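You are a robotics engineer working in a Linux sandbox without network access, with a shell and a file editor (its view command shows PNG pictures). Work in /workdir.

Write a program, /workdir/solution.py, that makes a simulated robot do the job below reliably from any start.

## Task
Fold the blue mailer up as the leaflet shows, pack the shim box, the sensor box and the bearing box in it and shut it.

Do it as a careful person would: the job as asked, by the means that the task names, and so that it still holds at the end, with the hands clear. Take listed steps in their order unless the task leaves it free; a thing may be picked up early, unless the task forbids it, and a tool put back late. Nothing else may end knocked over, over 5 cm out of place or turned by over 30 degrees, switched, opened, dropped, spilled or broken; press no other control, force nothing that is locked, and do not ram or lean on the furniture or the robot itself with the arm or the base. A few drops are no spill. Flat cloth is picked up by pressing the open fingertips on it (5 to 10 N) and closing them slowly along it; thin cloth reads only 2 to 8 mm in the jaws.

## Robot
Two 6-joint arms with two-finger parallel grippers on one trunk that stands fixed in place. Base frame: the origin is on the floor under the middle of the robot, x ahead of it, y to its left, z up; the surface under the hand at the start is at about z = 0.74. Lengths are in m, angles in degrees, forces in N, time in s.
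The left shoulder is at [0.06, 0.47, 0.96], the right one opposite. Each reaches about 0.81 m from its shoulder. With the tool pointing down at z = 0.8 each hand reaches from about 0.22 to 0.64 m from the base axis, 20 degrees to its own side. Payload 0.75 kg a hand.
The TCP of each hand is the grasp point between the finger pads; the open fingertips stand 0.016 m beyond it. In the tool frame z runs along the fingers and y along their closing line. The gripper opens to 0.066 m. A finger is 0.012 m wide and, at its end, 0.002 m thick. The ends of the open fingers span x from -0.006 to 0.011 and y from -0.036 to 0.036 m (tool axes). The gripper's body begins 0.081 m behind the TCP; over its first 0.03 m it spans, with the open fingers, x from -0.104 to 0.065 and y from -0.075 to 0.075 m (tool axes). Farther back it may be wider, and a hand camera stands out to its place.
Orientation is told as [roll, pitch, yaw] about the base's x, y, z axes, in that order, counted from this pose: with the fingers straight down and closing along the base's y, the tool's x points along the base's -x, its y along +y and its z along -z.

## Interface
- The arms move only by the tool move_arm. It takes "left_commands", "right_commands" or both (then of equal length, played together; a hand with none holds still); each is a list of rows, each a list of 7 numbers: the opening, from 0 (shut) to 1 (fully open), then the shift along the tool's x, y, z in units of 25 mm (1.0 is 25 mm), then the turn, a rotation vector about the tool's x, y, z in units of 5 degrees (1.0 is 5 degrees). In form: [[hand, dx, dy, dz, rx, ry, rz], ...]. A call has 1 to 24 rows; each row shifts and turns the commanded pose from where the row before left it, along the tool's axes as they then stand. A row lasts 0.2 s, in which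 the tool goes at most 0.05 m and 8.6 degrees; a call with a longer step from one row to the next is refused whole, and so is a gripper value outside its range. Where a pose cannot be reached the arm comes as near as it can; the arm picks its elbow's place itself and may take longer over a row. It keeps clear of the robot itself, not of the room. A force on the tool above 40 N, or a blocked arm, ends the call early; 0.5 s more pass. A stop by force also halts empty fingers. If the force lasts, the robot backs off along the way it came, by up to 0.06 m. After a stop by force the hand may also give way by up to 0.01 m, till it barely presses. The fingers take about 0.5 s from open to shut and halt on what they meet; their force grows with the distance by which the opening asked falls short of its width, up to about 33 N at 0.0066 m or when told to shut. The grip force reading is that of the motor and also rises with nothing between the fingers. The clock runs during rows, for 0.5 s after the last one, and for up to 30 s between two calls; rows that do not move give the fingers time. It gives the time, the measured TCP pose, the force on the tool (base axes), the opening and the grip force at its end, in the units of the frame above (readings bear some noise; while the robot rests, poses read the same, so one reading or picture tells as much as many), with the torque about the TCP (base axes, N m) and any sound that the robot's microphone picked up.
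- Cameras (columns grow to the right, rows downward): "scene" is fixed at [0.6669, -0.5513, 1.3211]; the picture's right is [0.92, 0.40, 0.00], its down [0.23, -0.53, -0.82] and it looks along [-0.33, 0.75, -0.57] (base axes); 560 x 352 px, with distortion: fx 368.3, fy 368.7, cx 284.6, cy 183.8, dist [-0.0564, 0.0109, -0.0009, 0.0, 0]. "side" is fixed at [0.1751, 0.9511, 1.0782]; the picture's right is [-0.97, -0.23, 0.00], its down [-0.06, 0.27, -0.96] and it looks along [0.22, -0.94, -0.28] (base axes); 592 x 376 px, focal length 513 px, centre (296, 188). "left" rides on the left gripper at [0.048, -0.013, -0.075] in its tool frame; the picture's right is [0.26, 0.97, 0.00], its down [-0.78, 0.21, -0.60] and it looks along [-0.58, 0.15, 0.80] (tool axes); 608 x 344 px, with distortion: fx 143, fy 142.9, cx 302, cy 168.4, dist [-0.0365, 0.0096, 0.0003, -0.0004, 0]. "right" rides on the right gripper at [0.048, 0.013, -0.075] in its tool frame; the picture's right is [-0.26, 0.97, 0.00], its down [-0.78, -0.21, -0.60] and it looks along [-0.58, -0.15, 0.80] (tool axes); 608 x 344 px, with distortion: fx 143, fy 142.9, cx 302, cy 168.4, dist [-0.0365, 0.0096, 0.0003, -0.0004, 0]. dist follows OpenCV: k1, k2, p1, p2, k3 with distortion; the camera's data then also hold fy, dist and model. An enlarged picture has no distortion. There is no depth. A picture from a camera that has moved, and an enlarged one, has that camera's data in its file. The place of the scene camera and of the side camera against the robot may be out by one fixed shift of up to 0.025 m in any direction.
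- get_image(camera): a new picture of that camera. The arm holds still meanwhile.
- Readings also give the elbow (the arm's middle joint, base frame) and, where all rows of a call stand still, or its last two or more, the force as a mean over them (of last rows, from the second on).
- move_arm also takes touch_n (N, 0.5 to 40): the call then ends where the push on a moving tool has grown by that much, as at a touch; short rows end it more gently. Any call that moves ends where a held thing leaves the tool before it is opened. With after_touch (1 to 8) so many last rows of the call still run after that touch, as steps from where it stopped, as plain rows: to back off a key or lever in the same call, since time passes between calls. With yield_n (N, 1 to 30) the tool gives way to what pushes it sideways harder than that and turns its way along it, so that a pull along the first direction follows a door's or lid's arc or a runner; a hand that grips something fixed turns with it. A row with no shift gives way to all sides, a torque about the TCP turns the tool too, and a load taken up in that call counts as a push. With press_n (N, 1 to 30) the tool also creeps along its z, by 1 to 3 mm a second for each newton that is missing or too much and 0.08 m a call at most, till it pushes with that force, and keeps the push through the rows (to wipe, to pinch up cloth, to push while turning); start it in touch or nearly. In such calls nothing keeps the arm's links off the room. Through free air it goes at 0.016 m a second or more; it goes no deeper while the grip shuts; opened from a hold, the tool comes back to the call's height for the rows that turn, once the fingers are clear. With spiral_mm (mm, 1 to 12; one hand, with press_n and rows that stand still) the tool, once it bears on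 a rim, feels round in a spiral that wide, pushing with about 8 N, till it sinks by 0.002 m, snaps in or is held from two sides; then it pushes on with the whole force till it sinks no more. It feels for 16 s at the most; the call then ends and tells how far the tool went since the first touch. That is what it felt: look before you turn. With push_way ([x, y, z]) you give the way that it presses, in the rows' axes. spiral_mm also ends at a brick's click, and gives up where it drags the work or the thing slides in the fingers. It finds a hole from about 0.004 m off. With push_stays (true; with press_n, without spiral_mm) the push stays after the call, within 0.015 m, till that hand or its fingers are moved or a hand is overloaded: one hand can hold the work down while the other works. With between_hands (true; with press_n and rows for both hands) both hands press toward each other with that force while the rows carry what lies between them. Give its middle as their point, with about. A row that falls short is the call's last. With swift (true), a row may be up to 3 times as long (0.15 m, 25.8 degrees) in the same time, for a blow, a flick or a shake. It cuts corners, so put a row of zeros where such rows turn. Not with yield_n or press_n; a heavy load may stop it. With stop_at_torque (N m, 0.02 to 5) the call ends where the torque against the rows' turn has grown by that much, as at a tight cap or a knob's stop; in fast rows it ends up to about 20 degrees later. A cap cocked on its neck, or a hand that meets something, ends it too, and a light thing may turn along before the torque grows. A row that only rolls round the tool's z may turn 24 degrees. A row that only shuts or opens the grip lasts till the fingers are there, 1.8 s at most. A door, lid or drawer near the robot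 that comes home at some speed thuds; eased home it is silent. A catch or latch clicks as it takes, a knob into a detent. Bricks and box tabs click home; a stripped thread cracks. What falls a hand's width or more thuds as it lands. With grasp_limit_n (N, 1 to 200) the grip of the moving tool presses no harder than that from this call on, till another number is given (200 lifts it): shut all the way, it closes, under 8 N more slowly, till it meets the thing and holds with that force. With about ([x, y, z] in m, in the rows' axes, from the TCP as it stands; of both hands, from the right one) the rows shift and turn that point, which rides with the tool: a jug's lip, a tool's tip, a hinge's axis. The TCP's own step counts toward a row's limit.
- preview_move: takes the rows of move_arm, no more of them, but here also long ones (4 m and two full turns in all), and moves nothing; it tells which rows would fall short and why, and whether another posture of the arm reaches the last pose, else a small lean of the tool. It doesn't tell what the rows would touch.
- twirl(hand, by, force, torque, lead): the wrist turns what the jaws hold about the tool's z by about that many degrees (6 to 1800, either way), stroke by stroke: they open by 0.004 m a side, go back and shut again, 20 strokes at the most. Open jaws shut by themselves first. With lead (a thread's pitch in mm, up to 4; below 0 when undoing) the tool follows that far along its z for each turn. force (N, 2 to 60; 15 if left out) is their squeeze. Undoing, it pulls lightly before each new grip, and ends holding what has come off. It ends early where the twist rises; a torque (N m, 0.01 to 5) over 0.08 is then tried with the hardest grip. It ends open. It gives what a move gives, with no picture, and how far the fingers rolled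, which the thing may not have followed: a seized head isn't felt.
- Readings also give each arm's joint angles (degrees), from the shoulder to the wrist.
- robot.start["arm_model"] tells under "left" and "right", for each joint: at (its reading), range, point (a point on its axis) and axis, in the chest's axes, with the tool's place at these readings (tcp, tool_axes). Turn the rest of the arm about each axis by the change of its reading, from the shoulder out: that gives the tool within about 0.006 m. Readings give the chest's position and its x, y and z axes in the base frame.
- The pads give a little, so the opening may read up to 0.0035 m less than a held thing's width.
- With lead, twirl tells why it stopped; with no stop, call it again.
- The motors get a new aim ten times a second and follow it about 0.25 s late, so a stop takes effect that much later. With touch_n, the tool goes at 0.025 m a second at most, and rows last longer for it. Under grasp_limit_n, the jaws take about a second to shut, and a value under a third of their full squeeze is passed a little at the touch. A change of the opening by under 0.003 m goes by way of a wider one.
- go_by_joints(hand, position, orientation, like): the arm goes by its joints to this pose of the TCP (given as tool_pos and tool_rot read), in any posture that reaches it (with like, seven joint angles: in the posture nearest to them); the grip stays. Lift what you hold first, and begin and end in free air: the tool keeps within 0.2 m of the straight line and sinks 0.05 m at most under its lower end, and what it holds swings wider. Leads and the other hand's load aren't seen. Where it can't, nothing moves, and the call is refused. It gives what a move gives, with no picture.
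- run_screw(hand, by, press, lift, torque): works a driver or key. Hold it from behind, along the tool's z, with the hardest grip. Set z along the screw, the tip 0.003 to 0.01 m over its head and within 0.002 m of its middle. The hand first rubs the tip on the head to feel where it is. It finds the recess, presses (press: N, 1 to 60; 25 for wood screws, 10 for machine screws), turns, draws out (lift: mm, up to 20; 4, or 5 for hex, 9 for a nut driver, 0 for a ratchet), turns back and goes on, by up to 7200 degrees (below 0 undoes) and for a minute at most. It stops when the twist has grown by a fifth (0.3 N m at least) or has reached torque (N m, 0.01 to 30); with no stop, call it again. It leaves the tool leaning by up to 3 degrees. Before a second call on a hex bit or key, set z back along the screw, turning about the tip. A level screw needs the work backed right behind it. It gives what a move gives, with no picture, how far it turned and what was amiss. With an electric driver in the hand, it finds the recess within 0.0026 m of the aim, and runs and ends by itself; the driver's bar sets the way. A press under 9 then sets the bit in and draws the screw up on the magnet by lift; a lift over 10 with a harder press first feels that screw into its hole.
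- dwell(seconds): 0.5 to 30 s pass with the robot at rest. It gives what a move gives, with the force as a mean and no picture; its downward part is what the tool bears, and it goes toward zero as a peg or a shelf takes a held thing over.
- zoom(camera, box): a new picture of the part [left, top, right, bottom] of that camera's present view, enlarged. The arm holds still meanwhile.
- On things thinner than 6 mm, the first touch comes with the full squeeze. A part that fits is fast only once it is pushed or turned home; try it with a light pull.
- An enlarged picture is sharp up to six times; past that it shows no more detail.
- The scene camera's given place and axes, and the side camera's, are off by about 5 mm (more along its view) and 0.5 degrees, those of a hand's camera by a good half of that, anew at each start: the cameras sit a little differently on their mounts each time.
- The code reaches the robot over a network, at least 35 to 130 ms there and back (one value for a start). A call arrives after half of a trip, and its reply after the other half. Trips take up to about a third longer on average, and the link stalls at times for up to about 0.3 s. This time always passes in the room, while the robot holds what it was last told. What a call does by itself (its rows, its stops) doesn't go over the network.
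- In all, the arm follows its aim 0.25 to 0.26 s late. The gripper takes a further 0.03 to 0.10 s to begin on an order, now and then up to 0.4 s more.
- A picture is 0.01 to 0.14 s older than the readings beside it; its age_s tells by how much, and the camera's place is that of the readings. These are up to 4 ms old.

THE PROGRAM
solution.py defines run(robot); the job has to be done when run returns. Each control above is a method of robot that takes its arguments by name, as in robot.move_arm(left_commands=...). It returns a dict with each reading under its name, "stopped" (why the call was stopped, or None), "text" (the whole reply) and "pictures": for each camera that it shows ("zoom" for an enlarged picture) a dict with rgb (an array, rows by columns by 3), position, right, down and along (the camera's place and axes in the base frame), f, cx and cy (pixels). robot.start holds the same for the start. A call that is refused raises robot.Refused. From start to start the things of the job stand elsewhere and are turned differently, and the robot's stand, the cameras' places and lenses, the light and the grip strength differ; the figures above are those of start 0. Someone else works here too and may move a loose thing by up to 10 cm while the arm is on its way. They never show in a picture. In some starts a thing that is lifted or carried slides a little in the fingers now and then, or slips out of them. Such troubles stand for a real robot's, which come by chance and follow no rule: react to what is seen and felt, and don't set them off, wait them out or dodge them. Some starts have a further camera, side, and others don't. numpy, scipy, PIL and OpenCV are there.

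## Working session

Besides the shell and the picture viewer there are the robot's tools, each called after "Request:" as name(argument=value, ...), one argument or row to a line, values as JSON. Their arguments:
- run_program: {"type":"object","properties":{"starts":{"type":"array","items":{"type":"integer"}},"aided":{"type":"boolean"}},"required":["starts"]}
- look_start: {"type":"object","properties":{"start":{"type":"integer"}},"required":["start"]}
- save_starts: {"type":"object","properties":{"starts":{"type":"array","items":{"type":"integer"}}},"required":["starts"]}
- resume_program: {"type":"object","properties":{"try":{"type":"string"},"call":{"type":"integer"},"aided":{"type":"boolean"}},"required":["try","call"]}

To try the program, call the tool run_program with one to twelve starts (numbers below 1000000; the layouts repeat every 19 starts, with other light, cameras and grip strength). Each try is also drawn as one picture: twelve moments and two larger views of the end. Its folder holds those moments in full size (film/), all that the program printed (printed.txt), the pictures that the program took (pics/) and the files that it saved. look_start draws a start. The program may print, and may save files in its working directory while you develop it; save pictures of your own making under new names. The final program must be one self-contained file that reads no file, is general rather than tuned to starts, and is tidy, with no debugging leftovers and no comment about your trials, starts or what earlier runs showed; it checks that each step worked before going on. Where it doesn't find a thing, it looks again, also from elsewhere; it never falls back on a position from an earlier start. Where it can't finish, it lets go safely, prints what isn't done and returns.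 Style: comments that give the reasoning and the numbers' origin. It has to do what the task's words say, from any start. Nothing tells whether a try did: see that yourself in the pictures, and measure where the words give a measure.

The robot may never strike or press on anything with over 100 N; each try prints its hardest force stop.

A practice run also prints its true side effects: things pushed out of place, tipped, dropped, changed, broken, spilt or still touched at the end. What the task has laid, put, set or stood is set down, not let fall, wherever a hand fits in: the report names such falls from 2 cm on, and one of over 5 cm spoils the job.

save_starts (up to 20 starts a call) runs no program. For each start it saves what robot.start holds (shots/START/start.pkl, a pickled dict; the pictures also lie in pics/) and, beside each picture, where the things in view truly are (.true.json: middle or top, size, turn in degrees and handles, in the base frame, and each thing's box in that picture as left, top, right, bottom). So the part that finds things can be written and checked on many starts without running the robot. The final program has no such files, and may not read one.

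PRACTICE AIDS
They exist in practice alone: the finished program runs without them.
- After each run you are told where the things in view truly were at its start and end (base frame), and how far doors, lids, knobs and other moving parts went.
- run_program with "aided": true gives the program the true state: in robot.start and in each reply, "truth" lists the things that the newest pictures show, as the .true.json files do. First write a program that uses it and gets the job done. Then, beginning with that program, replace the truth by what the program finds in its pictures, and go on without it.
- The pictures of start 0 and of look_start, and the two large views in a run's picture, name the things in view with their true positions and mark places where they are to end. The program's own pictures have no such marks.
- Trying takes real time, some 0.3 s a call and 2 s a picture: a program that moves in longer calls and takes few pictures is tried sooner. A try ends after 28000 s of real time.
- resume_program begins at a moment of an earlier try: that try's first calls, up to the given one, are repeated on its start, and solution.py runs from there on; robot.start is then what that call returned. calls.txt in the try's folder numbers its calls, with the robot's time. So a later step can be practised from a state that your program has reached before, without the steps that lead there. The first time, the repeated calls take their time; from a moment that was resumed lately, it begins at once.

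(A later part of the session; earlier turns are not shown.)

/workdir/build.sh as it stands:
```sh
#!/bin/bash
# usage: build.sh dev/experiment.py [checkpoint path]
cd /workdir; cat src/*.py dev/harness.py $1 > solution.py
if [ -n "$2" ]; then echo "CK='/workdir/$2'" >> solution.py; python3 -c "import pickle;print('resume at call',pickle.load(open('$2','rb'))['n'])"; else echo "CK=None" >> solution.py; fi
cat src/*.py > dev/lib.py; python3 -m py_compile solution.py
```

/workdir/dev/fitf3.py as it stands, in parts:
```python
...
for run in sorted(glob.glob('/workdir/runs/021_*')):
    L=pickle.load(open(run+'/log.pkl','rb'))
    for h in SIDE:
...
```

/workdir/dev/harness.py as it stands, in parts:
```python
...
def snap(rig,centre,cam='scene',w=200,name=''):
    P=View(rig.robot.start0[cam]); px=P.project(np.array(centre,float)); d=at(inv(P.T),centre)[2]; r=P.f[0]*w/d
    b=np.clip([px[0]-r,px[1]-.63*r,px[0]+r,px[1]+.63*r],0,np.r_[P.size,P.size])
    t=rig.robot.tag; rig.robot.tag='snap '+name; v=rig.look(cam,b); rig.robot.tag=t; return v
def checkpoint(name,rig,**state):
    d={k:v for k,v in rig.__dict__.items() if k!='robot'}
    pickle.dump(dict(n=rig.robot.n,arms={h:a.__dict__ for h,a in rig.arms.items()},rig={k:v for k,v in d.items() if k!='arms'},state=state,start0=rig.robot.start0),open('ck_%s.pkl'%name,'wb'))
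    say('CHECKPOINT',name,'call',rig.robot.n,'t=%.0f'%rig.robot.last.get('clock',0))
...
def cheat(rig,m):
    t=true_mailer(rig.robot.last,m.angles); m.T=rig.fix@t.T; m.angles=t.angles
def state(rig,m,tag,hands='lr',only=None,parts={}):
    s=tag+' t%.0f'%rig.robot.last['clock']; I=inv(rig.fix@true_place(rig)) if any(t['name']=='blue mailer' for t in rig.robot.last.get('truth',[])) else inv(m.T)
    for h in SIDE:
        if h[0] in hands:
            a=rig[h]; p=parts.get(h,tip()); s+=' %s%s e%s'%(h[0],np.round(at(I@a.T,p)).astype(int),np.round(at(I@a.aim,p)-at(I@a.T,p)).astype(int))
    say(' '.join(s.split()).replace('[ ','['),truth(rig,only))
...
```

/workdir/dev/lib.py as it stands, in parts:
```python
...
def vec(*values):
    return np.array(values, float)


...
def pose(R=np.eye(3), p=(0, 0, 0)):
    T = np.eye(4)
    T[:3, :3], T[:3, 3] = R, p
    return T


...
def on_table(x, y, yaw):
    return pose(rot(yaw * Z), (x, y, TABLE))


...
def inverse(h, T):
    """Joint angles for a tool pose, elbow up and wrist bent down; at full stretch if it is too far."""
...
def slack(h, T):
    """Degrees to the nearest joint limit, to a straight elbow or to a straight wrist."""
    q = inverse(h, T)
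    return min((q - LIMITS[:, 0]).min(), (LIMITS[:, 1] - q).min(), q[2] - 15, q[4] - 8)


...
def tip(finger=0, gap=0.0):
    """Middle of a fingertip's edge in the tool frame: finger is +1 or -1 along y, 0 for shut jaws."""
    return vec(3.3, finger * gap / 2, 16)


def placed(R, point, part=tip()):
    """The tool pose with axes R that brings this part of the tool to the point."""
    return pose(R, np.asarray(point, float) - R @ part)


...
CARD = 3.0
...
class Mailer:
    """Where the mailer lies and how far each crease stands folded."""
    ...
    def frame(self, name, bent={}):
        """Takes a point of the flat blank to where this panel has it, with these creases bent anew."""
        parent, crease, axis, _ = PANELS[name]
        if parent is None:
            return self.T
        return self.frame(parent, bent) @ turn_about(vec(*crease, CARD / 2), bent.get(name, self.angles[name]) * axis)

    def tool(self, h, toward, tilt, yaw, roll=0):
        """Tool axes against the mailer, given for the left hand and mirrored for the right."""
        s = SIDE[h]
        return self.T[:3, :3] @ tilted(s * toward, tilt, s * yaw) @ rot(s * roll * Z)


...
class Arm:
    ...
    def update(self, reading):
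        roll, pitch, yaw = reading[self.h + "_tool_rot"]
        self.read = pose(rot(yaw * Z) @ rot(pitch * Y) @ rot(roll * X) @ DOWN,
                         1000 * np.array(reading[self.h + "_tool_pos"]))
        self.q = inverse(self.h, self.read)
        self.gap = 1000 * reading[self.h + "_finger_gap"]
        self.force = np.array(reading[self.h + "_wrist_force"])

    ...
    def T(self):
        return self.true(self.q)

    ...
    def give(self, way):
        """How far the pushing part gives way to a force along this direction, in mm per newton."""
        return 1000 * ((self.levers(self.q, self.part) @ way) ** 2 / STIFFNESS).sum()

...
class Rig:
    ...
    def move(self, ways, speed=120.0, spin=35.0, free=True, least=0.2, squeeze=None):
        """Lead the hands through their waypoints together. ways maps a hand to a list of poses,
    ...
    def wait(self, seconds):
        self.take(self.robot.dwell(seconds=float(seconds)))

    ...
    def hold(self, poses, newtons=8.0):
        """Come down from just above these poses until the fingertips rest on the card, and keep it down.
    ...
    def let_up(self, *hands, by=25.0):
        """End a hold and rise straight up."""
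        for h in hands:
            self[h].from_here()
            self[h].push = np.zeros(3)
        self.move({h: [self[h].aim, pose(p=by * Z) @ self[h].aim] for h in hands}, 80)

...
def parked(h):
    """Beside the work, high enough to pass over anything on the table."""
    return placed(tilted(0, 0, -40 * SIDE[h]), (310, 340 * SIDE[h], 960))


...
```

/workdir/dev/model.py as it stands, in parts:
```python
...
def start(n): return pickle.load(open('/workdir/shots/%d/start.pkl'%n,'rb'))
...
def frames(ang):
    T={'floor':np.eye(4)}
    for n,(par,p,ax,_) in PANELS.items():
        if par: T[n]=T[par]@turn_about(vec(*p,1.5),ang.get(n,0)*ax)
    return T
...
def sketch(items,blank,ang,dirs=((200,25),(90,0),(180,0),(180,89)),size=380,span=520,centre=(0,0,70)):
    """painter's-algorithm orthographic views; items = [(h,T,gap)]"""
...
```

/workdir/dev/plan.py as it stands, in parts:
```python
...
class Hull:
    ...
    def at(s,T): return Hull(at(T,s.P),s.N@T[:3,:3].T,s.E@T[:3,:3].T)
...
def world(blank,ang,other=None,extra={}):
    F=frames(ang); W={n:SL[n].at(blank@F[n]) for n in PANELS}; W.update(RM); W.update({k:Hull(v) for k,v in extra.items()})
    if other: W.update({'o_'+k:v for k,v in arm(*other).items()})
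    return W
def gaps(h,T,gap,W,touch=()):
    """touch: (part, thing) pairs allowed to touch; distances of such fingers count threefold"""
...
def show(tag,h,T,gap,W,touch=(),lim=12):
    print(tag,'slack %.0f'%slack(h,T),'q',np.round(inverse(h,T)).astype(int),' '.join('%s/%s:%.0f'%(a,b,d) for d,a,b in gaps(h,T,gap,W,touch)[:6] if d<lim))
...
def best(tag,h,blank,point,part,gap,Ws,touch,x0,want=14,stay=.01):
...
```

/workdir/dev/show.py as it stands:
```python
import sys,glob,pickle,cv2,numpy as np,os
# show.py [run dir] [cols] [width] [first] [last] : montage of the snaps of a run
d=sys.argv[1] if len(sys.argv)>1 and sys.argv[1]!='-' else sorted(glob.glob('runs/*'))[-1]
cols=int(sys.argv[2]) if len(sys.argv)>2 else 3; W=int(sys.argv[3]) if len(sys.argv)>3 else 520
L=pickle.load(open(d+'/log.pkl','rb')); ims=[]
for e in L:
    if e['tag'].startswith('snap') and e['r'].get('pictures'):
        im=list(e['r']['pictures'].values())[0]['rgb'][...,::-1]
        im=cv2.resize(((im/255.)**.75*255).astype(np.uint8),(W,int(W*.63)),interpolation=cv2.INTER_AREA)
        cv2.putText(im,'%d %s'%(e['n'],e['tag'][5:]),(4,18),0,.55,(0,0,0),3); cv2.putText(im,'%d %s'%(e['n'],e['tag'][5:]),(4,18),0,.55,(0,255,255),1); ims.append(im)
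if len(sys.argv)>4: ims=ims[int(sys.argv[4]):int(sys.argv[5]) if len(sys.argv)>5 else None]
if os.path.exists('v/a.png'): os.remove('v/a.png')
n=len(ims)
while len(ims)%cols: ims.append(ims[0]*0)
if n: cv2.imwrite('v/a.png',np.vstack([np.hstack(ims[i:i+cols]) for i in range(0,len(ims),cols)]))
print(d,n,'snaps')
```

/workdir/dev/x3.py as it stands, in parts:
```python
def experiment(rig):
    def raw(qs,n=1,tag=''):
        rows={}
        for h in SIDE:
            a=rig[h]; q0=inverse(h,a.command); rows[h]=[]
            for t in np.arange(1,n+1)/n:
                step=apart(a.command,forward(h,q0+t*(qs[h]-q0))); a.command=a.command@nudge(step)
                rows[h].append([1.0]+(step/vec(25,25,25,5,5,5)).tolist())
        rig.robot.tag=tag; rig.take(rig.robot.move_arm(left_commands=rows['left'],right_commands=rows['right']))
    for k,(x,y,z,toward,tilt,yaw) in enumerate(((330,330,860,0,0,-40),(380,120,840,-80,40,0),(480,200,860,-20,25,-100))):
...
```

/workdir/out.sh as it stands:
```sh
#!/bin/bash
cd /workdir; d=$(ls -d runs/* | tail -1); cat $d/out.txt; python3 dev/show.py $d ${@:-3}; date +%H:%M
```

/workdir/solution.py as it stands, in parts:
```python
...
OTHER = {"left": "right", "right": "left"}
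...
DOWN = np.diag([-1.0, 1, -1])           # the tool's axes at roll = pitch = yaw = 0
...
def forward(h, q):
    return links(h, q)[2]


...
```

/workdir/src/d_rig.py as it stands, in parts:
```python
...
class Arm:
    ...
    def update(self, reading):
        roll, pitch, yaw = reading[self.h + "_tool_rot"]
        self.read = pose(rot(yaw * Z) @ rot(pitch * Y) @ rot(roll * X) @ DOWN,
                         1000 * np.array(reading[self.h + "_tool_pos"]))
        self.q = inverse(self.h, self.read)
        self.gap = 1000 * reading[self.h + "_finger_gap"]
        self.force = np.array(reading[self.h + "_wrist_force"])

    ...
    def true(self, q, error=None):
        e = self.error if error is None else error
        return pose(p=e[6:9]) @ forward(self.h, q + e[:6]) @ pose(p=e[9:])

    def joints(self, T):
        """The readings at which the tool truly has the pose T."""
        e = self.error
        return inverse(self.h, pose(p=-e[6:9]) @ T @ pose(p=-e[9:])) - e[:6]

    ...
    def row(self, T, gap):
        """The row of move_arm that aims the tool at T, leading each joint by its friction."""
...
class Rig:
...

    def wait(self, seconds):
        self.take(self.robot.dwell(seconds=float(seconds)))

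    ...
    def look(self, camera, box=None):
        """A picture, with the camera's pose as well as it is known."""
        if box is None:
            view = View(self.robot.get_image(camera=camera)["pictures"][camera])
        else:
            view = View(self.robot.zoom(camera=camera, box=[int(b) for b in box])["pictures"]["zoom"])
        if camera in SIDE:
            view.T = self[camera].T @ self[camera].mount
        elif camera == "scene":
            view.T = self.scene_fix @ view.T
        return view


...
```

```bash
cd /workdir/dev; cat > p4.py <<'E'
from plan import *
blank=on_table(390,0,0)
x0=(-115,65,-25-90)
for th in (52,70,90,110,130,150):
    ang=dict(B=th,Lbe=25 if th<100 else 10)
    P=at(blank@frames(ang)['B'],(56.5+60,78,-2))
    W=world(blank,ang)
    for x0 in ((-120,60,-30),(-120,55,-120)):
        best('th %d'%th,'left',blank,P,tip(),0,W,[('tip+1','B'),('tip-1','B'),('tip+1','Lbe'),('tip-1','Lbe')],x0,want=10)
print()
for p in ((-42,-20),(-30,-20),(-42,-60)):
  for th in (110,120,130):
    W=world(blank,dict(B=th))
    best('%s %d'%(p,th),'right',blank,at(blank,(*p,4.5)),tip(),0,W,[('tip+1','floor'),('tip-1','floor')],(-10,35,-90),want=10,stay=.03)
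E
time python3 p4.py
```

```text
th 52 [-102   81  -69] slack 6 q [  21   64   71   90   77 -102] f-1/Lbe:-10 f-1/Lwing:-3 tip-1/Lwing:1 f+1/Lwing:3 tip+1/Lwing:3 tip+1/lid:3
th 52 [-103   81  -71] slack 5 q [  21   65   70   90   78 -103] f-1/Lbe:-10 f-1/Lwing:-3 tip-1/Lwing:1 tip+1/Lwing:3 f+1/Lwing:3 tip+1/lid:3
th 70 [-117   77  -27] slack 2 q [ 22  68  56  77  87 -35] f-1/Lbe:-2 rail/table:-0 f-1/Lwing:1 rail/Lwing:1 tip-1/Lwing:5 tip-1/lid:6
th 70 [-121   80 -162] slack -2 q [  22   72   51   77   92 -164] f+1/Lwing:-1 f-1/Lbe:-0 tip+1/Lwing:0 tip+1/lid:2 f-1/Lwing:5 rail/table:7
th 90 [-118   73  -63] slack 8 q [ 23  62  65  74  83 -72] tip-1/lid:6 f-1/Lwing:7 f-1/Lbe:7 tip-1/Lwing:7 f-1/lid:10 rail/Lwing:10
th 90 [-118   73  -73] slack 8 q [ 23  62  65  73  83 -81] tip-1/lid:6 f-1/Lwing:7 tip-1/Lwing:7 f-1/Lbe:8 f-1/lid:9 rail/Lwing:9
th 110 [-118   68  -62] slack 13 q [ 25  57  73  71  79 -72] tip-1/lid:8 f-1/Lwing:8 tip-1/Lwing:9 f-1/Lbe:9 f-1/lid:11
th 110 [-122   62  -88] slack 14 q [ 26  56  69  64  79 -90] tip-1/lid:7 tip-1/Lwing:8 f-1/Lwing:9 f-1/lid:11 tip+1/lid:11
th 130 [-123   62  -28] slack 14 q [ 27  56  73  64  77 -33] tip-1/lid:7 tip-1/Lwing:8 tip+1/lid:10 f-1/Lwing:11 tip+1/Lwing:12
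th 130 [-127   58 -107] slack 15 q [  28   55   71   59   78 -106] tip-1/lid:8 tip-1/Lwing:10 tip+1/lid:11
th 150 [-124   59  -31] slack 15 q [ 28  55  76  63  74 -36] tip-1/lid:8 tip+1/lid:9 tip-1/Lwing:10 tip+1/Lwing:11 rail/table:12 rail/Lin:12
th 150 [-123   57 -116] slack 17 q [  29   53   79   62   72 -121] tip-1/lid:9 tip+1/lid:11 tip-1/Lwing:12

(-42, -20) 110 [ -3  22 -93] slack 24 q [ 65  46  82 -28  45  -9] tip+1/table:4 tip-1/table:4 tip+1/F:9
(-42, -20) 120 [  0  34 -90] slack 23 q [ 70  47  85 -47  46  13] tip+1/table:3 tip-1/table:4 tip+1/F:7 rail/lid:10 f+1/F:10 rail/tuck:12
(-42, -20) 130 [  0  48 -90] slack 20 q [ 74  50  88 -68  51  34] tip+1/table:3 tip+1/F:4 tip-1/table:4 f+1/F:6 rail/lid:7 rail/table:7
(-30, -20) 110 [ -5  28 -95] slack 24 q [ 66  46  84 -38  42  -2] tip+1/table:3 tip-1/table:4 rail/lid:12
(-30, -20) 120 [ -3  40 -92] slack 23 q [ 70  47  87 -58  45  21] tip+1/table:3 tip-1/table:4 rail/lid:9 f+1/table:11 f+1/F:12
(-30, -20) 130 [  0  51 -90] slack 19 q [ 74  51  87 -71  52  35] rail/table:1 rail/lid:2 tip+1/table:3 tip-1/table:4 rail/tuck:6 f+1/F:8
(-42, -60) 110 [ -3  22 -93] slack 30 q [ 63  40  93 -31  39  -7] tip+1/table:4 tip-1/table:4 tip+1/F:9
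(-42, -60) 120 [  0  34 -90] slack 28 q [ 68  42  96 -53  41  18] tip+1/table:3 tip-1/table:4 tip+1/F:7 rail/Rwing:10 rail/lid:10 f+1/F:10
(-42, -60) 130 [ -5  49 -95] slack 26 q [ 73  44 102 -80  46  44] tip+1/table:3 tip+1/F:4 tip-1/table:4 rail/table:5 f+1/F:5 rail/Rwing:7
real	0m2.852s
user	0m2.886s
sys	0m0.056s
```

```bash
cd /workdir; cat > dev/x15.py <<'E'
def experiment(rig,m):
    d=m; m=Mailer(np.eye(4)); m.__dict__.update(d)
    h='left'; a=rig[h]; part=tip(1,66); P={h:part}
    def to(th,r,y,tilt,roll,toward=-90,z=0): return placed(m.tool(h,toward,tilt,toward+90,roll),at(m.frame('back wall',{'back wall':th}),(56.5+r,y,z)),part)
    F=2
    for th in (104,110,116,122,128,134):
        n=m.frame('back wall',{'back wall':th})[:3,2]
        rig.move({h:[(to(th,57,82,68,95,-95),66,F*n+m.T[:3,:3]@vec(0,-1,0))]},30,20,free=False)
        rig.wait(1.5)
        F+=.7*(n@(at(a.aim,part)-at(a.T,part)))/a.give(n); F=min(F,14); state(rig,m,'th %d F%.1f give%.1f'%(th,F,a.give(n)),parts=P)
        if th in (122,134): snap(rig,at(m.T,(20,0,90)),'side',250); snap(rig,at(m.T,(20,0,90)),'scene',250)
E
./build.sh dev/x15.py runs/030_start1/ck_b95.pkl
```

```text
resume at call 77
```

Request:
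resume_program(
  try="030_start1",
  call=77,
  aided=true,
)

```text
start 1: the program ran to its end; ended at 126 s after 16 calls; force stops 0; side effects: spares box is still touched; spares box back is still touched; spares box lid is still touched; picture: runs/032_start1/film.png
truly, at the start (base frame, m): blue mailer middle [0.298, -0.024, 0.741], turned -61.0 degrees; shim box middle [0.337, 0.45, 0.748], turned 135.0 degrees; blue mailer inside top [0.301, -0.022, 0.743], turned -61.0 degrees; sensor box middle [0.496, 0.313, 0.748], turned 99.0 degrees; bearing box middle [0.226, -0.379, 0.748], turned 143.0 degrees; blue mailer left lid wing middle [0.407, 0.16, 0.741], turned to 0.0 degrees (shut 90.0, open 0.0); blue mailer left back ear middle [0.323, 0.121, 0.741], turned to 0.0 degrees (shut 90.0, open 0.0); blue mailer right outer wall middle [0.36, -0.138, 0.741], turned to -0.0 degrees (shut 90.0, open 0.0); blue mailer right wall top middle [0.379, -0.173, 0.741], turned to 0.0 degrees (shut 90.0, open 0.0); blue mailer right front ear middle [0.272, -0.169, 0.741], turned to -0.0 degrees (shut 90.0, open 0.0); blue mailer right back ear middle [0.433, -0.081, 0.741], turned to 0.0 degrees (shut 90.0, open 0.0); blue mailer left inner wall middle [0.198, 0.16, 0.741], turned to 0.0 degrees (shut 90.0, open 0.0); blue mailer right inner wall middle [0.398, -0.207, 0.741], turned to 0.0 degrees (shut 90.0, open 0.0); blue mailer front wall middle [0.216, -0.068, 0.741], turned to -0.0 degrees (shut 90.0, open 0.0); blue mailer left wall top middle [0.216, 0.125, 0.741], turned to 0.0 degrees (shut 90.0, open 0.0); blue mailer back wall middle [0.379, 0.021, 0.741], turned to -0.0 degrees (shut 90.0, open 0.0)
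truly, at the end (base frame, m): blue mailer middle [0.331, -0.007, 0.741], turned -84.0 degrees; shim box middle [0.337, 0.45, 0.748], turned 135.0 degrees; blue mailer inside top [0.335, -0.007, 0.743], turned -84.0 degrees; sensor box middle [0.496, 0.313, 0.748], turned 99.0 degrees; bearing box middle [0.226, -0.379, 0.748], turned 143.0 degrees; blue mailer left back ear middle [0.362, 0.111, 0.774], turned to 4.5 degrees (shut 90.0, open 0.0); blue mailer back wall middle [0.375, -0.003, 0.776], turned to 110.5 degrees (shut 90.0, open 0.0); blue mailer left outer wall middle [0.319, 0.122, 0.741], turned to -0.0 degrees (shut 90.0, open 0.0); blue mailer left lid wing middle [0.344, 0.104, 0.864], turned to 0.2 degrees (shut 90.0, open 0.0); blue mailer left wall top middle [0.315, 0.162, 0.742], turned to 0.4 degrees (shut 90.0, open 0.0); blue mailer front wall middle [0.239, -0.016, 0.742], turned to 0.1 degrees (shut 90.0, open 0.0); blue mailer lid middle [0.355, -0.005, 0.864], turned to -13.2 degrees (shut 90.0, open 0.0); blue mailer left front ear middle [0.229, 0.098, 0.742], turned to 0.1 degrees (shut 90.0, open 0.0); blue mailer left inner wall middle [0.311, 0.201, 0.742], turned to 0.0 degrees (shut 90.0, open 0.0); blue mailer right back ear middle [0.386, -0.118, 0.774], turned to 0.1 degrees (shut 90.0, open 0.0); blue mailer right outer wall middle [0.344, -0.137, 0.742], turned to 0.1 degrees (shut 90.0, open 0.0)
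truly, parts that move: blue mailer left lid wing turns from 90 (shut) to 0 (open) degrees: 0 at the start, 0 to 0.2 on the way, 0.2 at the end; blue mailer left back ear turns from 90 (shut) to 0 (open) degrees: 0 at the start, 0 to 25.1 on the way, 4.5 at the end; blue mailer right outer wall turns from 90 (shut) to 0 (open) degrees: -0 at the start, -0 to 0.1 on the way, 0.1 at the end; blue mailer right wall top turns from 90 (shut) to 0 (open) degrees: 0 at the start, 0 to 0.3 on the way, 0.3 at the end; blue mailer right front ear turns from 90 (shut) to 0 (open) degrees: -0 at the start, -0 to -0 on the way, 0 at the end; blue mailer right back ear turns from 90 (shut) to 0 (open) degrees: 0 at the start, 0 to 0.1 on the way, 0.1 at the end; blue mailer left inner wall turns from 90 (shut) to 0 (open) degrees: 0 at the start, 0 to 0 on the way, 0 at the end; blue mailer right inner wall turns from 90 (shut) to 0 (open) degrees: 0 at the start, 0 to 0 on the way, -0 at the end
```

```bash
cd /workdir; ./out.sh 2
```

```text
th 104 F1.8 give4.7 t112 l[45 82 57] e[1 1 0] r[4 -8 3] e[2 1 0] M(333,-8,0 y5 t0) B=102 lid=1 Lbe=9
th 110 F2.3 give4.7 t115 l[44 82 57] e[-3 0 -2] r[4 -7 3] e[3 0 0] M(333,-8,0 y5 t0) B=103 lid=1 Lbe=9
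th 116 F3.2 give4.5 t117 l[42 82 57] e[-5 -1 -4] r[4 -8 2] e[3 0 0] M(332,-7,1 y5 t0) B=105 Lbe=8
th 122 F4.8 give4.4 t120 l[41 82 57] e[-8 0 -6] r[4 -8 2] e[3 0 0] M(332,-7,0 y5 t0) B=106 lid=-3 Lbe=7
th 128 F7.3 give4.1 t123 l[39 82 56] e[-11 -1 -9] r[4 -8 2] e[4 0 0] M(332,-7,0 y5 t0) B=108 lid=-8 Lbe=6
th 134 F10.5 give3.8 t126 l[38 82 54] e[-14 0 -10] r[4 -8 2] e[4 0 0] M(331,-7,0 y6 t0) B=110 lid=-13 Lbe=4
runs/032_start1 4 snaps
08:29
```

```bash
cd /workdir/dev; cat > p4.py <<'E'
from plan import *
blank=on_table(388,0,0)
def fork(th,tilt,roll,toward,gap=66,r=57,y=82): return placed(tool(blank,'left',toward,tilt,toward+90,roll),at(blank@frames(dict(B=th))['B'],(56.5+r,y,0)),tip(1,gap))
T_=[('tip+1','B'),('tip-1','B'),('tip+1','Lbe'),('tip-1','Lbe')]
for yaw in (-90,90):
  H=placed(tool(blank,'right',0,41,yaw),at(blank,(-28,-25,4.5)))
  print('yaw',yaw)
  for th,tilt,roll,toward,gap in ((40,75,35,-100,66),(70,75,65,-98,66),(98,72,92,-95,66),(110,70,95,-100,50),(122,66,95,-105,30)):
    F=fork(th,tilt,roll,toward,gap); ang=dict(B=th,Lbe=12)
    show('fork %d'%th,'left',F,gap,world(blank,ang,('right',H,0)),T_)
    show('   hold','right',H,0,world(blank,ang),[('tip+1','floor'),('tip-1','floor')])
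for th,tilt,roll,toward,gap in ((122,66,95,-105,0),(132,60,95,-110,0),(142,54,95,-112,0),(152,50,95,-115,0),(158,48,95,-115,0)):
    F=fork(th,tilt,roll,toward,gap); ang=dict(B=th,Lbe=5)
    show('fork %d'%th,'left',F,gap,world(blank,ang),T_,lim=16)
cv2.imwrite('../v/a.png',sketch([('left',fork(122,66,95,-105,30),30),('right',placed(tool(blank,'right',0,41,-90),at(blank,(-28,-25,4.5))),0)],blank,dict(B=122),dirs=((140,25),(90,0),(180,89))))
E
time python3 p4.py
```

```text
yaw -90
fork 40 slack 14 q [ 23  56  81  89  70 -80] f+1/Lwing:1 tip+1/Lwing:4 f+1/Lbe:7 tip+1/lid:7 f+1/lid:11
   hold slack 22 q [ 71  48  87 -58  47  23] tip+1/table:3 tip-1/table:4 f+1/table:11
fork 70 slack 20 q [  24   50   94   94   68 -117] f+1/Lwing:4 tip+1/Lwing:5 tip+1/lid:7 f+1/lid:11
   hold slack 22 q [ 71  48  87 -58  47  23] tip+1/table:3 tip-1/table:4 f+1/table:11
fork 98 slack 24 q [  27   46  104  100   64 -151] f+1/Lwing:5 tip+1/Lwing:6 tip+1/lid:7 f+1/lid:11
   hold slack 22 q [ 71  48  87 -58  47  23] tip+1/table:3 tip-1/table:4 f+1/table:11
fork 110 slack 24 q [  26   46  101   92   65 -150] tip+1/lid:7 tip+1/Lwing:9 f+1/Lwing:9 f+1/lid:11
   hold slack 22 q [ 71  48  87 -58  47  23] tip+1/table:3 tip-1/table:4 f+1/table:11
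fork 122 slack 23 q [  26   47   97   84   64 -145] f-1/Lwing:-8 tip+1/lid:10 tip+1/Lwing:11
   hold slack 22 q [ 71  48  87 -58  47  23] tip+1/table:3 rail/lid:4 tip-1/table:4 rail/tuck:9 f+1/table:11
yaw 90
fork 40 slack 14 q [ 23  56  81  89  70 -80] f+1/Lwing:1 tip+1/Lwing:4 f+1/Lbe:7 tip+1/lid:7 f+1/lid:11
   hold slack 19 q [  70   47   89  -59   46 -156] tip-1/table:3 tip+1/table:4 f-1/table:11
fork 70 slack 20 q [  24   50   94   94   68 -117] f+1/Lwing:4 tip+1/Lwing:5 tip+1/lid:7 f+1/lid:11
   hold slack 19 q [  70   47   89  -59   46 -156] tip-1/table:3 tip+1/table:4 f-1/table:11
fork 98 slack 24 q [  27   46  104  100   64 -151] f+1/Lwing:5 tip+1/Lwing:6 tip+1/lid:7 f+1/lid:11
   hold slack 19 q [  70   47   89  -59   46 -156] tip-1/table:3 tip+1/table:4 f-1/table:11
fork 110 slack 24 q [  26   46  101   92   65 -150] tip+1/lid:7 tip+1/Lwing:9 f+1/Lwing:9 f+1/lid:11
   hold slack 19 q [  70   47   89  -59   46 -156] tip-1/table:3 tip+1/table:4 f-1/table:11
fork 122 slack 23 q [  26   47   97   84   64 -145] f-1/Lwing:-8 tip+1/lid:10 tip+1/Lwing:11
   hold slack 19 q [  70   47   89  -59   46 -156] tip-1/table:3 rail/lid:4 tip+1/table:4 rail/tuck:9 f-1/table:11
fork 122 slack 22 q [  26   48   93   82   65 -142] f-1/Lbe:-3 f-1/Lwing:5 tip-1/Lwing:5 tip-1/lid:6 tip+1/lid:10 f-1/lid:11
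fork 132 slack 22 q [  28   48   90   74   63 -137] f-1/Lbe:5 tip-1/lid:6 tip-1/Lwing:8 f-1/Lwing:8 tip+1/lid:11 f-1/lid:12
fork 142 slack 24 q [  29   46   90   68   60 -133] tip-1/lid:8 tip-1/Lwing:10 f-1/Lbe:10 f-1/Lwing:11 tip+1/lid:12 f-1/lid:13
fork 152 slack 24 q [  31   46   89   62   59 -130] tip-1/lid:10 tip-1/Lwing:11 tip+1/lid:13 f-1/Lwing:14 tip+1/Lwing:15 f-1/lid:15
fork 158 slack 24 q [  32   46   89   61   58 -129] tip-1/lid:10 tip-1/Lwing:12 tip+1/lid:13 tip+1/Lwing:15 f-1/lid:16 f-1/Lwing:16
real	0m0.933s
user	0m0.940s
sys	0m0.105s
```

View /workdir/v/a.png

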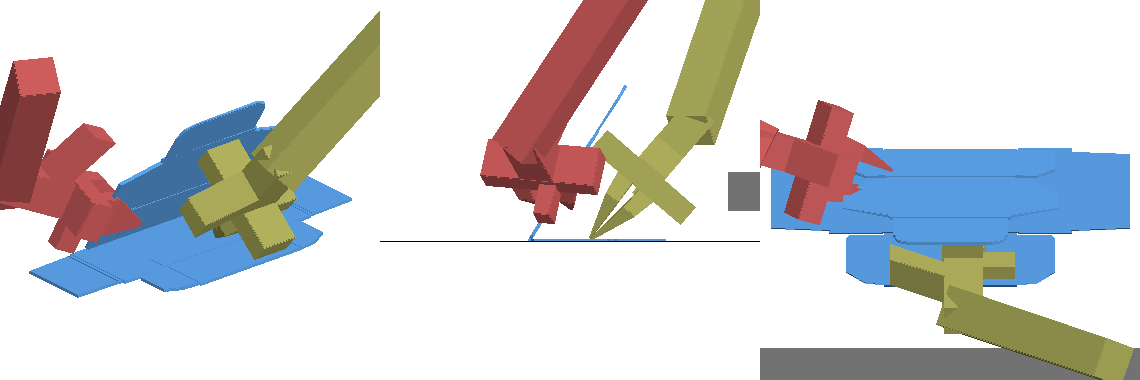

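```bash
cd /workdir/dev; cat > p4.py <<'E'
from plan import *
blank=on_table(340,0,0)
T_=[('tip+1','B'),('tip-1','B'),('tip+1','Lbe'),('tip-1','Lbe')]
def poke(th,toward,tilt,roll,r=60,y=80): return placed(tool(blank,'left',toward,tilt,toward+90,roll),at(blank@frames(dict(B=th))['B'],(56.5+r,y,-3)),tip())
for th,toward,tilt in ((52,-120,80),(60,-120,78),(75,-118,75),(90,-115,70),(110,-110,60),(130,-110,52),(155,-110,45)):
  for roll in (0,30,60,90):
    F=poke(th,toward,tilt,roll); ang=dict(B=th,Lbe=9)
    g=[x for x in gaps('left',F,0,world(blank,ang),T_) if not x[1].startswith('tip')]
    print(th,roll,'slack %.0f'%slack('left',F),np.round(inverse('left',F)).astype(int),' '.join('%s/%s:%.0f'%(a,b,d) for d,a,b in g[:4] if d<14))
for yaw in (-90,90):
 for toward,tilt in ((-90,45),(-80,40),(-70,40)):
  H=placed(tool(blank,'right',toward,tilt,toward+90,yaw),at(blank,(-75,-102,4.5)))
  for th in (140,155): show('   hold %d %d %d %d'%(yaw,toward,tilt,th),'right',H,66,world(blank,dict(B=th)),[(a,b) for a in ('tip+1','tip-1') for b in ('floor','Rout','Rfe','F','table')])
E
time python3 p4.py
```

```text
52 0 slack 2 [ 23  68  63  78  89 -41] rail/table:-16 f-1/Lbe:-5 rail/Lwing:-3 f-1/Lwing:-0
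52 30 slack 3 [ 23  67  63  78  89 -71] rail/table:-15 f-1/Lwing:-1 rail/Lwing:1 f-1/Lbe:1
52 60 slack 3 [  23   67   64   78   89 -101] f-1/Lwing:-12 f-1/Lbe:2 f+1/Lwing:5 rail/table:7
52 90 slack 3 [  23   67   64   78   89 -132] f-1/Lbe:-6 f-1/Lwing:-4 camera/table:-1 f+1/Lwing:-1
60 0 slack 5 [ 24  65  66  77  87 -42] rail/table:-7 f-1/Lbe:-3 rail/Lwing:-1 f-1/Lwing:1
60 30 slack 6 [ 24  64  67  77  87 -72] rail/table:-6 rail/Lwing:-1 f-1/Lbe:1 f-1/Lwing:2
60 60 slack 6 [  24   64   67   77   87 -102] f-1/Lwing:-5 f-1/Lbe:6 f-1/lid:7 f+1/Lwing:7
60 90 slack 6 [  24   64   68   77   87 -132] f-1/Lwing:-7 f-1/Lbe:-2 f+1/Lwing:2 f+1/lid:7
75 0 slack 11 [ 24  59  75  77  82 -44] f-1/Lbe:2 f-1/Lwing:2 rail/Lwing:4 rail/table:5
75 30 slack 11 [ 24  59  76  77  82 -74] f-1/Lbe:1 rail/Lwing:4 f-1/Lwing:5 rail/table:7
75 60 slack 12 [  24   58   76   77   82 -104] f-1/Lwing:2 f-1/lid:8 f-1/Lbe:9 rail/Lwing:11
75 90 slack 12 [  24   58   77   77   82 -134] f-1/Lwing:-6 f-1/Lbe:4 f+1/Lwing:5 f-1/lid:9
90 0 slack 18 [ 26  52  85  77  75 -45] f-1/Lwing:1 f-1/Lbe:7 f-1/lid:11 f+1/Lbe:11
90 30 slack 18 [ 26  52  85  77  75 -75] f-1/Lbe:2 f-1/Lwing:5 rail/Lwing:7 f-1/lid:11
90 60 slack 18 [  26   52   86   77   75 -105] f-1/Lwing:5 f-1/Lbe:6 f-1/lid:9 rail/Lwing:9
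90 90 slack 18 [  26   52   86   77   75 -136] f-1/Lwing:-0 f+1/Lwing:8 f+1/lid:9 f-1/lid:9
110 0 slack 26 [ 29  44  96  76  62 -44] f-1/Lwing:4 camera/Lwing:8 f-1/lid:10 f+1/Lwing:10
110 30 slack 27 [ 29  43  96  76  62 -74] f-1/Lwing:3 f-1/Lbe:7 rail/Lwing:8 f-1/lid:11
110 60 slack 27 [  29   43   97   76   62 -104] f-1/Lbe:6 f-1/Lwing:6 rail/Lwing:7 f-1/lid:11
110 90 slack 27 [  29   43   97   76   62 -134] f-1/Lwing:4 f-1/lid:8 rail/Lwing:12 f+1/Lwing:13
130 0 slack 30 [ 33  40 100  71  54 -40] f-1/Lwing:8 f+1/Lwing:10 f-1/lid:11 f+1/lid:14
130 30 slack 31 [ 33  39 100  71  54 -69] f-1/Lwing:7 f-1/lid:12
130 60 slack 31 [ 33  39 101  71  54 -99] f-1/Lwing:9 f-1/lid:13
130 90 slack 31 [  33   39  101   71   54 -130] f-1/Lwing:9 f-1/lid:12
155 0 slack 32 [ 36  38 103  67  48 -36] 
155 30 slack 32 [ 36  38 103  67  47 -65] f-1/Lwing:12 f+1/Lwing:14
155 60 slack 32 [ 36  38 103  67  47 -95] f-1/Lwing:12
155 90 slack 32 [  37   38  104   67   47 -126] 
   hold -90 -90 45 140 slack 27 q [ 46  32 131 120  35  20] camera/Rwing:-16 bracket/table:-3 bracket/Rin:0 f+1/Rwing:3 rail/Rwing:9
   hold -90 -90 45 155 slack 27 q [ 46  32 131 120  35  20] f+1/Rwing:-9 bracket/table:-3 bracket/Rin:0
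   hold -90 -80 40 140 slack 17 q [ 52  29 133 135  25  20] camera/Rwing:-13 rail/plate:-5 f+1/Rwing:2 rail/Rwing:7 bracket/table:10
   hold -90 -80 40 155 slack 17 q [ 52  29 133 135  25  20] f+1/Rwing:-9 rail/plate:-5 bracket/table:10
   hold -90 -70 40 140 slack 16 q [ 56  29 135 158  24  10] rail/plate:-19 camera/Rwing:-9 f-1/plate:4 f+1/Rwing:7 bracket/table:10
   hold -90 -70 40 155 slack 16 q [ 56  29 135 158  24  10] rail/plate:-19 f+1/Rwing:-7 f-1/plate:4 bracket/table:10 camera/Rwing:12
   hold 90 -90 45 140 slack 17 q [  47   31  131  119   34 -158] f-1/Rwing:-11 rail/Rwing:-3
   hold 90 -90 45 155 slack 17 q [  47   31  131  119   34 -158] f-1/Rwing:-16
   hold 90 -80 40 140 slack 16 q [  52   29  132  133   24 -158] f-1/Rwing:-12 rail/Rwing:-7 rail/plate:-2
   hold 90 -80 40 155 slack 16 q [  52   29  132  133   24 -158] f-1/Rwing:-15 rail/plate:-2
   hold 90 -70 40 140 slack 6 q [  57   28  134  157   23 -169] rail/plate:-15 f-1/Rwing:-7 rail/Rwing:-4 f+1/plate:8
   hold 90 -70 40 155 slack 6 q [  57   28  134  157   23 -169] rail/plate:-15 f-1/Rwing:-12 f+1/plate:8
real	0m0.497s
user	0m0.610s
sys	0m0.065s
```

```bash
cd /workdir; cat > dev/x15.py <<'E'
def experiment(rig,m):
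    d=m; m=Mailer(np.eye(4)); m.__dict__.update(d)
    h='left'; a=rig[h]; part=tip(); a.part=part
    rig.let_up('right',by=60)
    grip=placed(m.tool('right',-90,25,0,-90),at(m.T,(0,-158,CARD+.5)))
    rig.move({'right':[(pose(p=60*Z)@grip,66)]},200,50); rig.hold({'right':grip},22); cheat(rig,m); state(rig,m,'held')
    def to(th,y=80,r=60):
        toward,tilt,roll=[np.interp(th,(45,60,75,90,110,130,155),v) for v in ((-118,-120,-118,-115,-110,-110,-110),(76,76,74,68,58,50,45),(52,52,58,60,60,60,60))]
        return placed(m.tool(h,toward,tilt,toward+90,roll),at(m.frame('back wall',{'back wall':th}),(56.5+r,y,-3)))
    back=pose(p=-90*Z)
    rig.move({h:[(pose(p=60*Z)@to(45)@back,0),to(45)@back]},200,50); rig.move({h:[to(45)]},80); state(rig,m,'in')
    F=0
    for th in (58,70,82,94,106,118,130,142,152,152,152,152,152):
        n=m.frame('back wall',{'back wall':th})[:3,2]
        rig.move({h:[(to(th),0,F*n)]},25,20,free=False)
        if th==152: rig.wait(2.5)
        F+=.7*(n@(at(a.aim,part)-at(a.T,part)))/a.give(n); F=max(F,0); state(rig,m,'th %d F%.1f give%.1f'%(th,F,a.give(n)))
        if th in (70,142): snap(rig,at(m.T,(20,0,70)),'side',250); snap(rig,at(m.T,(20,0,70)),'scene',250)
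    for th,f in ((130,.6),(110,.3),(90,0),(75,0)):
        n=m.frame('back wall',{'back wall':th})[:3,2]
        rig.move({h:[(to(th),0,f*F*n)]},40,30,free=False); state(rig,m,'back %d'%th)
    rig.move({h:[to(75)@back,pose(p=80*Z)@to(75)@back,parked(h)]},150,50); state(rig,m,'out')
    rig.let_up('right',by=50); cheat(rig,m); state(rig,m,'free')
    checkpoint('b90',rig,m=m.__dict__)
E
./build.sh dev/x15.py runs/030_start1/ck_b50.pkl
```

```text
resume at call 82
```

Request:
resume_program(
  try="030_start1",
  call=82,
  aided=true,
)

```text
start 1: the program ran to its end; ended at 121 s after 1 calls; force stops 0; side effects: none; picture: runs/033_start1/film.png
truly, at the start (base frame, m): blue mailer middle [0.298, -0.024, 0.741], turned -61.0 degrees; shim box middle [0.337, 0.45, 0.748], turned 135.0 degrees; blue mailer inside top [0.301, -0.022, 0.743], turned -61.0 degrees; sensor box middle [0.496, 0.313, 0.748], turned 99.0 degrees; bearing box middle [0.226, -0.379, 0.748], turned 143.0 degrees; blue mailer left lid wing middle [0.407, 0.16, 0.741], turned to 0.0 degrees (shut 90.0, open 0.0); blue mailer left back ear middle [0.323, 0.121, 0.741], turned to 0.0 degrees (shut 90.0, open 0.0); blue mailer right outer wall middle [0.36, -0.138, 0.741], turned to -0.0 degrees (shut 90.0, open 0.0); blue mailer right wall top middle [0.379, -0.173, 0.741], turned to 0.0 degrees (shut 90.0, open 0.0); blue mailer right front ear middle [0.272, -0.169, 0.741], turned to -0.0 degrees (shut 90.0, open 0.0); blue mailer right back ear middle [0.433, -0.081, 0.741], turned to 0.0 degrees (shut 90.0, open 0.0); blue mailer left inner wall middle [0.198, 0.16, 0.741], turned to 0.0 degrees (shut 90.0, open 0.0); blue mailer right inner wall middle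 [0.398, -0.207, 0.741], turned to 0.0 degrees (shut 90.0, open 0.0); blue mailer front wall middle [0.216, -0.068, 0.741], turned to -0.0 degrees (shut 90.0, open 0.0); blue mailer left wall top middle [0.216, 0.125, 0.741], turned to 0.0 degrees (shut 90.0, open 0.0); blue mailer back wall middle [0.379, 0.021, 0.741], turned to -0.0 degrees (shut 90.0, open 0.0)
truly, at the end (base frame, m): blue mailer middle [0.333, -0.008, 0.741], turned -85.0 degrees; shim box middle [0.337, 0.45, 0.748], turned 135.0 degrees; blue mailer inside top [0.337, -0.008, 0.743], turned -85.0 degrees; sensor box middle [0.496, 0.313, 0.748], turned 99.0 degrees; bearing box middle [0.226, -0.379, 0.748], turned 143.0 degrees; blue mailer back wall middle [0.412, -0.002, 0.77], turned to 51.9 degrees (shut 90.0, open 0.0); blue mailer front wall middle [0.241, -0.016, 0.742], turned to 0.1 degrees (shut 90.0, open 0.0); blue mailer lid middle [0.468, 0.003, 0.843], turned to 0.6 degrees (shut 90.0, open 0.0); blue mailer left back ear middle [0.399, 0.112, 0.772], turned to 9.3 degrees (shut 90.0, open 0.0); blue mailer right back ear middle [0.42, -0.117, 0.769], turned to 0.1 degrees (shut 90.0, open 0.0); blue mailer right outer wall middle [0.344, -0.138, 0.742], turned to 0.1 degrees (shut 90.0, open 0.0); blue mailer left outer wall middle [0.323, 0.121, 0.742], turned to 0.0 degrees (shut 90.0, open 0.0); blue mailer right front ear middle [0.251, -0.13, 0.742], turned to 0.0 degrees (shut 90.0, open 0.0); blue mailer left front ear middle [0.233, 0.099, 0.742], turned to 0.1 degrees (shut 90.0, open 0.0); blue mailer right lid wing middle [0.476, -0.106, 0.842], turned to 0.1 degrees (shut 90.0, open 0.0); blue mailer left lid wing middle [0.459, 0.111, 0.842], turned to 0.2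 degrees (shut 90.0, open 0.0)
truly, parts that move: blue mailer left lid wing turns from 90 (shut) to 0 (open) degrees: 0 at the start, 0 to 0.2 on the way, 0.2 at the end; blue mailer left back ear turns from 90 (shut) to 0 (open) degrees: 0 at the start, 0 to 9.3 on the way, 9.3 at the end; blue mailer right outer wall turns from 90 (shut) to 0 (open) degrees: -0 at the start, -0 to 0.1 on the way, 0.1 at the end; blue mailer right wall top turns from 90 (shut) to 0 (open) degrees: 0 at the start, 0 to 0.2 on the way, 0.2 at the end; blue mailer right front ear turns from 90 (shut) to 0 (open) degrees: -0 at the start, -0 to -0 on the way, 0 at the end; blue mailer right back ear turns from 90 (shut) to 0 (open) degrees: 0 at the start, 0 to 0.1 on the way, 0.1 at the end; blue mailer left inner wall turns from 90 (shut) to 0 (open) degrees: 0 at the start, 0 to 0 on the way, 0 at the end; blue mailer right inner wall turns from 90 (shut) to 0 (open) degrees: 0 at the start, 0 to 0 on the way, 0 at the end
```

```bash
cd /workdir; ./out.sh 2
```

```text
Traceback (most recent call last):
  File "solution.py", line 758, in run
    try: experiment(rig,**state)
         ~~~~~~~~~~^^^^^^^^^^^^^
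  File "solution.py", line 804, in experiment
    rig.move({'right':[(pose(p=60*Z)@grip,66)]},200,50); rig.hold({'right':grip},22); cheat(rig,m); state(rig,m,'held')
    ~~~~~~~~^^^^^^^^^^^^^^^^^^^^^^^^^^^^^^^^^^^^^^^^^^^
  File "solution.py", line 531, in move
    rows[h].append(self[h].row(blend(A, B, t), gap_a + t * (gap_b - gap_a)))
                   ~~~~~~~~~~~^^^^^^^^^^^^^^^^^^^^^^^^^^^^^^^^^^^^^^^^^^^^^
  File "solution.py", line 489, in row
    raise GiveUp("the %s hand cannot reach %s" % (self.h, np.round(T[:3, 3])))
<run_path>.GiveUp: the right hand cannot reach [ 338. -100.  816.]

runs/033_start1 0 snaps
08:33
```

```bash
cd /workdir; python3 - <<'E'
s=open('src/d_rig.py').read()
s=s.replace('''    def wait(self, seconds):''','''    def travel(self, goals, speed=220.0):
        """Through free air to these (pose, gap), joint by joint: a straight path may pass a straight wrist."""
        ways = {}
        for h, (T, gap) in goals.items():
            arm = self[h]
            ways[h] = [(arm.true(q), gap) for q in np.linspace(arm.joints(arm.aim), arm.joints(T), 7)[1:-1]] + [(T, gap)]
        self.move(ways, speed, 40)

    def wait(self, seconds):''')
open('src/d_rig.py','w').write(s)
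E
cat > dev/dry.py <<'E'
# dry run of solution.py with ideal arms: catches reach errors, python errors and clashes with table/plate/other arm
import sys,os,pickle,glob; sys.path.insert(0,'/workdir/dev')
import plan; from plan import *
os.makedirs('/tmp/dry',exist_ok=True); os.chdir('/tmp/dry')
G={'__name__':'x'}; exec(compile(open('/workdir/solution.py').read(),'solution.py','exec'),G)
if G['CK']:
    n=pickle.load(open(G['CK'],'rb'))['n']; L=pickle.load(open(os.path.dirname(G['CK'])+'/log.pkl','rb'))
    last=dict([e['r'] for e in L if e['n']<=n and 'clock' in e['r']][-1]); last['text']=''
else: last=start(int(sys.argv[1]) if len(sys.argv)>1 else 1)
P0=pickle.load(open(G['CK'],'rb'))['start0'] if G['CK'] else last['pictures']
class Fake:
    Refused=RuntimeError; start=last; rig=None; t=0; seen={}
    def reply(s):
        r=dict(last,stopped=None,text='',clock=s.t)
        for h,a in s.rig.arms.items():
            T=forward(h,a.q_aim); R=T[:3,:3]@DOWN.T
            r[h+'_tool_pos']=list(T[:3,3]/1000); r[h+'_tool_rot']=list(np.degrees([np.arctan2(R[2,1],R[2,2]),-np.arcsin(R[2,0]),np.arctan2(R[1,0],R[0,0])])); r[h+'_finger_gap']=a.aim_gap/1000
        return r
    def move_arm(s,**k): s.t+=.5+.2*len(k.get('left_commands',k.get('right_commands'))); return s.reply()
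    def dwell(s,seconds): s.t+=seconds; return s.reply()
    def go_by_joints(s,**k): return s.reply()
    def get_image(s,camera): return dict(pictures={camera:P0.get(camera,P0['scene'])})
    def zoom(s,camera,box): return dict(pictures={'zoom':P0['scene']})
fake=Fake(); b=G['begin']
def begin(*a):
    r,st=b(*a); fake.rig=r; return r,st
G['begin']=begin; row=G['Arm'].row; worst={}; cnt=[0]
def spy(a,T,gap):
    o=row(a,T,gap); cnt[0]+=1
    if cnt[0]%3==0:
        f=sys._getframe(); ls=[]
        while f:
            if f.f_code.co_filename=='solution.py' and f.f_code.co_name not in('move','travel','hold','let_up','settle','run'): ls.append('%s:%d'%(f.f_code.co_name,f.f_lineno))
            f=f.f_back
        other=fake.rig[OTHER[a.h]]; W={k:RM[k] for k in('table','plate')}; W.update({'o_'+k:v for k,v in arm(other.h,other.aim,other.aim_gap).items()})
        found=[(d,x+'/'+y) for d,x,y in gaps(a.h,T,gap,W) if not(y=='table' and x[0] in 'tf' and x!='fore') and d<(4 if y=='table' else 12)]
        if slack(a.h,T)<5: found.append((slack(a.h,T),'slack'))
        for d,w in found: k=(ls[0],a.h,w); worst[k]=min(worst.get(k,99),d)
    return o
G['Arm'].row=spy; G['run'](fake)
out=open('out.txt').read() if G['_out'] else ''
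if 'Traceback' in out: print(out[out.index('Traceback'):][-700:])
print('dry: %.0f s'%fake.t,'; '.join('%s %s %s %.0f'%(*k,v) for k,v in worst.items()))
E
sed -i 's/rig.move({.right.:\[(pose(p=60\*Z)@grip,66)\]},200,50)/rig.travel({"right":(pose(p=60*Z)@grip,66)})/' dev/x15.py
echo 'python3 dev/dry.py' >> build.sh
./build.sh dev/x15.py runs/030_start1/ck_b50.pkl
```

```text
resume at call 82
dry: 49 s 
```

Request:
resume_program(
  try="030_start1",
  call=82,
  aided=true,
)

```text
start 1: the program ran to its end; ended at 174 s after 35 calls; force stops 0; side effects: none; picture: runs/034_start1/film.png
truly, at the start (base frame, m): blue mailer middle [0.298, -0.024, 0.741], turned -61.0 degrees; shim box middle [0.337, 0.45, 0.748], turned 135.0 degrees; blue mailer inside top [0.301, -0.022, 0.743], turned -61.0 degrees; sensor box middle [0.496, 0.313, 0.748], turned 99.0 degrees; bearing box middle [0.226, -0.379, 0.748], turned 143.0 degrees; blue mailer left lid wing middle [0.407, 0.16, 0.741], turned to 0.0 degrees (shut 90.0, open 0.0); blue mailer left back ear middle [0.323, 0.121, 0.741], turned to 0.0 degrees (shut 90.0, open 0.0); blue mailer right outer wall middle [0.36, -0.138, 0.741], turned to -0.0 degrees (shut 90.0, open 0.0); blue mailer right wall top middle [0.379, -0.173, 0.741], turned to 0.0 degrees (shut 90.0, open 0.0); blue mailer right front ear middle [0.272, -0.169, 0.741], turned to -0.0 degrees (shut 90.0, open 0.0); blue mailer right back ear middle [0.433, -0.081, 0.741], turned to 0.0 degrees (shut 90.0, open 0.0); blue mailer left inner wall middle [0.198, 0.16, 0.741], turned to 0.0 degrees (shut 90.0, open 0.0); blue mailer right inner wall middle [0.398, -0.207, 0.741], turned to 0.0 degrees (shut 90.0,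 open 0.0); blue mailer front wall middle [0.216, -0.068, 0.741], turned to -0.0 degrees (shut 90.0, open 0.0); blue mailer left wall top middle [0.216, 0.125, 0.741], turned to 0.0 degrees (shut 90.0, open 0.0); blue mailer back wall middle [0.379, 0.021, 0.741], turned to -0.0 degrees (shut 90.0, open 0.0)
truly, at the end (base frame, m): blue mailer middle [0.317, -0.007, 0.742], turned -79.0 degrees; shim box middle [0.337, 0.45, 0.748], turned 135.0 degrees; blue mailer inside top [0.321, -0.007, 0.743], turned -79.0 degrees; sensor box middle [0.496, 0.313, 0.748], turned 99.0 degrees; bearing box middle [0.226, -0.379, 0.748], turned 143.0 degrees; blue mailer right wall top middle [0.348, -0.174, 0.742], turned to 0.7 degrees (shut 90.0, open 0.0); blue mailer right inner wall middle [0.356, -0.213, 0.742], turned to -0.0 degrees (shut 90.0, open 0.0); blue mailer right outer wall middle [0.341, -0.135, 0.742], turned to -0.0 degrees (shut 90.0, open 0.0); blue mailer right back ear middle [0.402, -0.108, 0.776], turned to -1.3 degrees (shut 90.0, open 0.0); blue mailer right lid wing middle [0.421, -0.099, 0.866], turned to -1.1 degrees (shut 90.0, open 0.0); blue mailer right front ear middle [0.248, -0.138, 0.742], turned to 1.3 degrees (shut 90.0, open 0.0); blue mailer back wall middle [0.38, 0.005, 0.777], turned to 77.1 degrees (shut 90.0, open 0.0); blue mailer lid middle [0.4, 0.009, 0.866], turned to 0.6 degrees (shut 90.0, open 0.0); blue mailer front wall middle [0.226, -0.025, 0.742], turned to 0.1 degrees (shut 90.0, open 0.0); blue mailer left lid wing middle [0.382, 0.116, 0.865], turned to -6.1 degrees (shut 90.0, open 0.0); blue mailer tuck flap middle [0.419, 0.012, 0.952], turned to -0.8 degrees (shut 90.0, open 0.0)
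truly, parts that move: blue mailer left lid wing turns from 90 (shut) to 0 (open) degrees: 0 at the start, -23.9 to 1.7 on the way, -6.1 at the end; blue mailer left back ear turns from 90 (shut) to 0 (open) degrees: 0 at the start, -2 to 10.8 on the way, 3.2 at the end; blue mailer right outer wall turns from 90 (shut) to 0 (open) degrees: -0 at the start, -0.1 to 2.5 on the way, -0 at the end; blue mailer right wall top turns from 90 (shut) to 0 (open) degrees: 0 at the start, 0 to 1.9 on the way, 0.7 at the end; blue mailer right front ear turns from 90 (shut) to 0 (open) degrees: -0 at the start, -0 to 2.2 on the way, 1.3 at the end; blue mailer right back ear turns from 90 (shut) to 0 (open) degrees: 0 at the start, -2.4 to 0.1 on the way, -1.3 at the end; blue mailer left inner wall turns from 90 (shut) to 0 (open) degrees: 0 at the start, 0 to 0.9 on the way, 0.9 at the end; blue mailer right inner wall turns from 90 (shut) to 0 (open) degrees: 0 at the start, 0 to 0 on the way, -0 at the end
```

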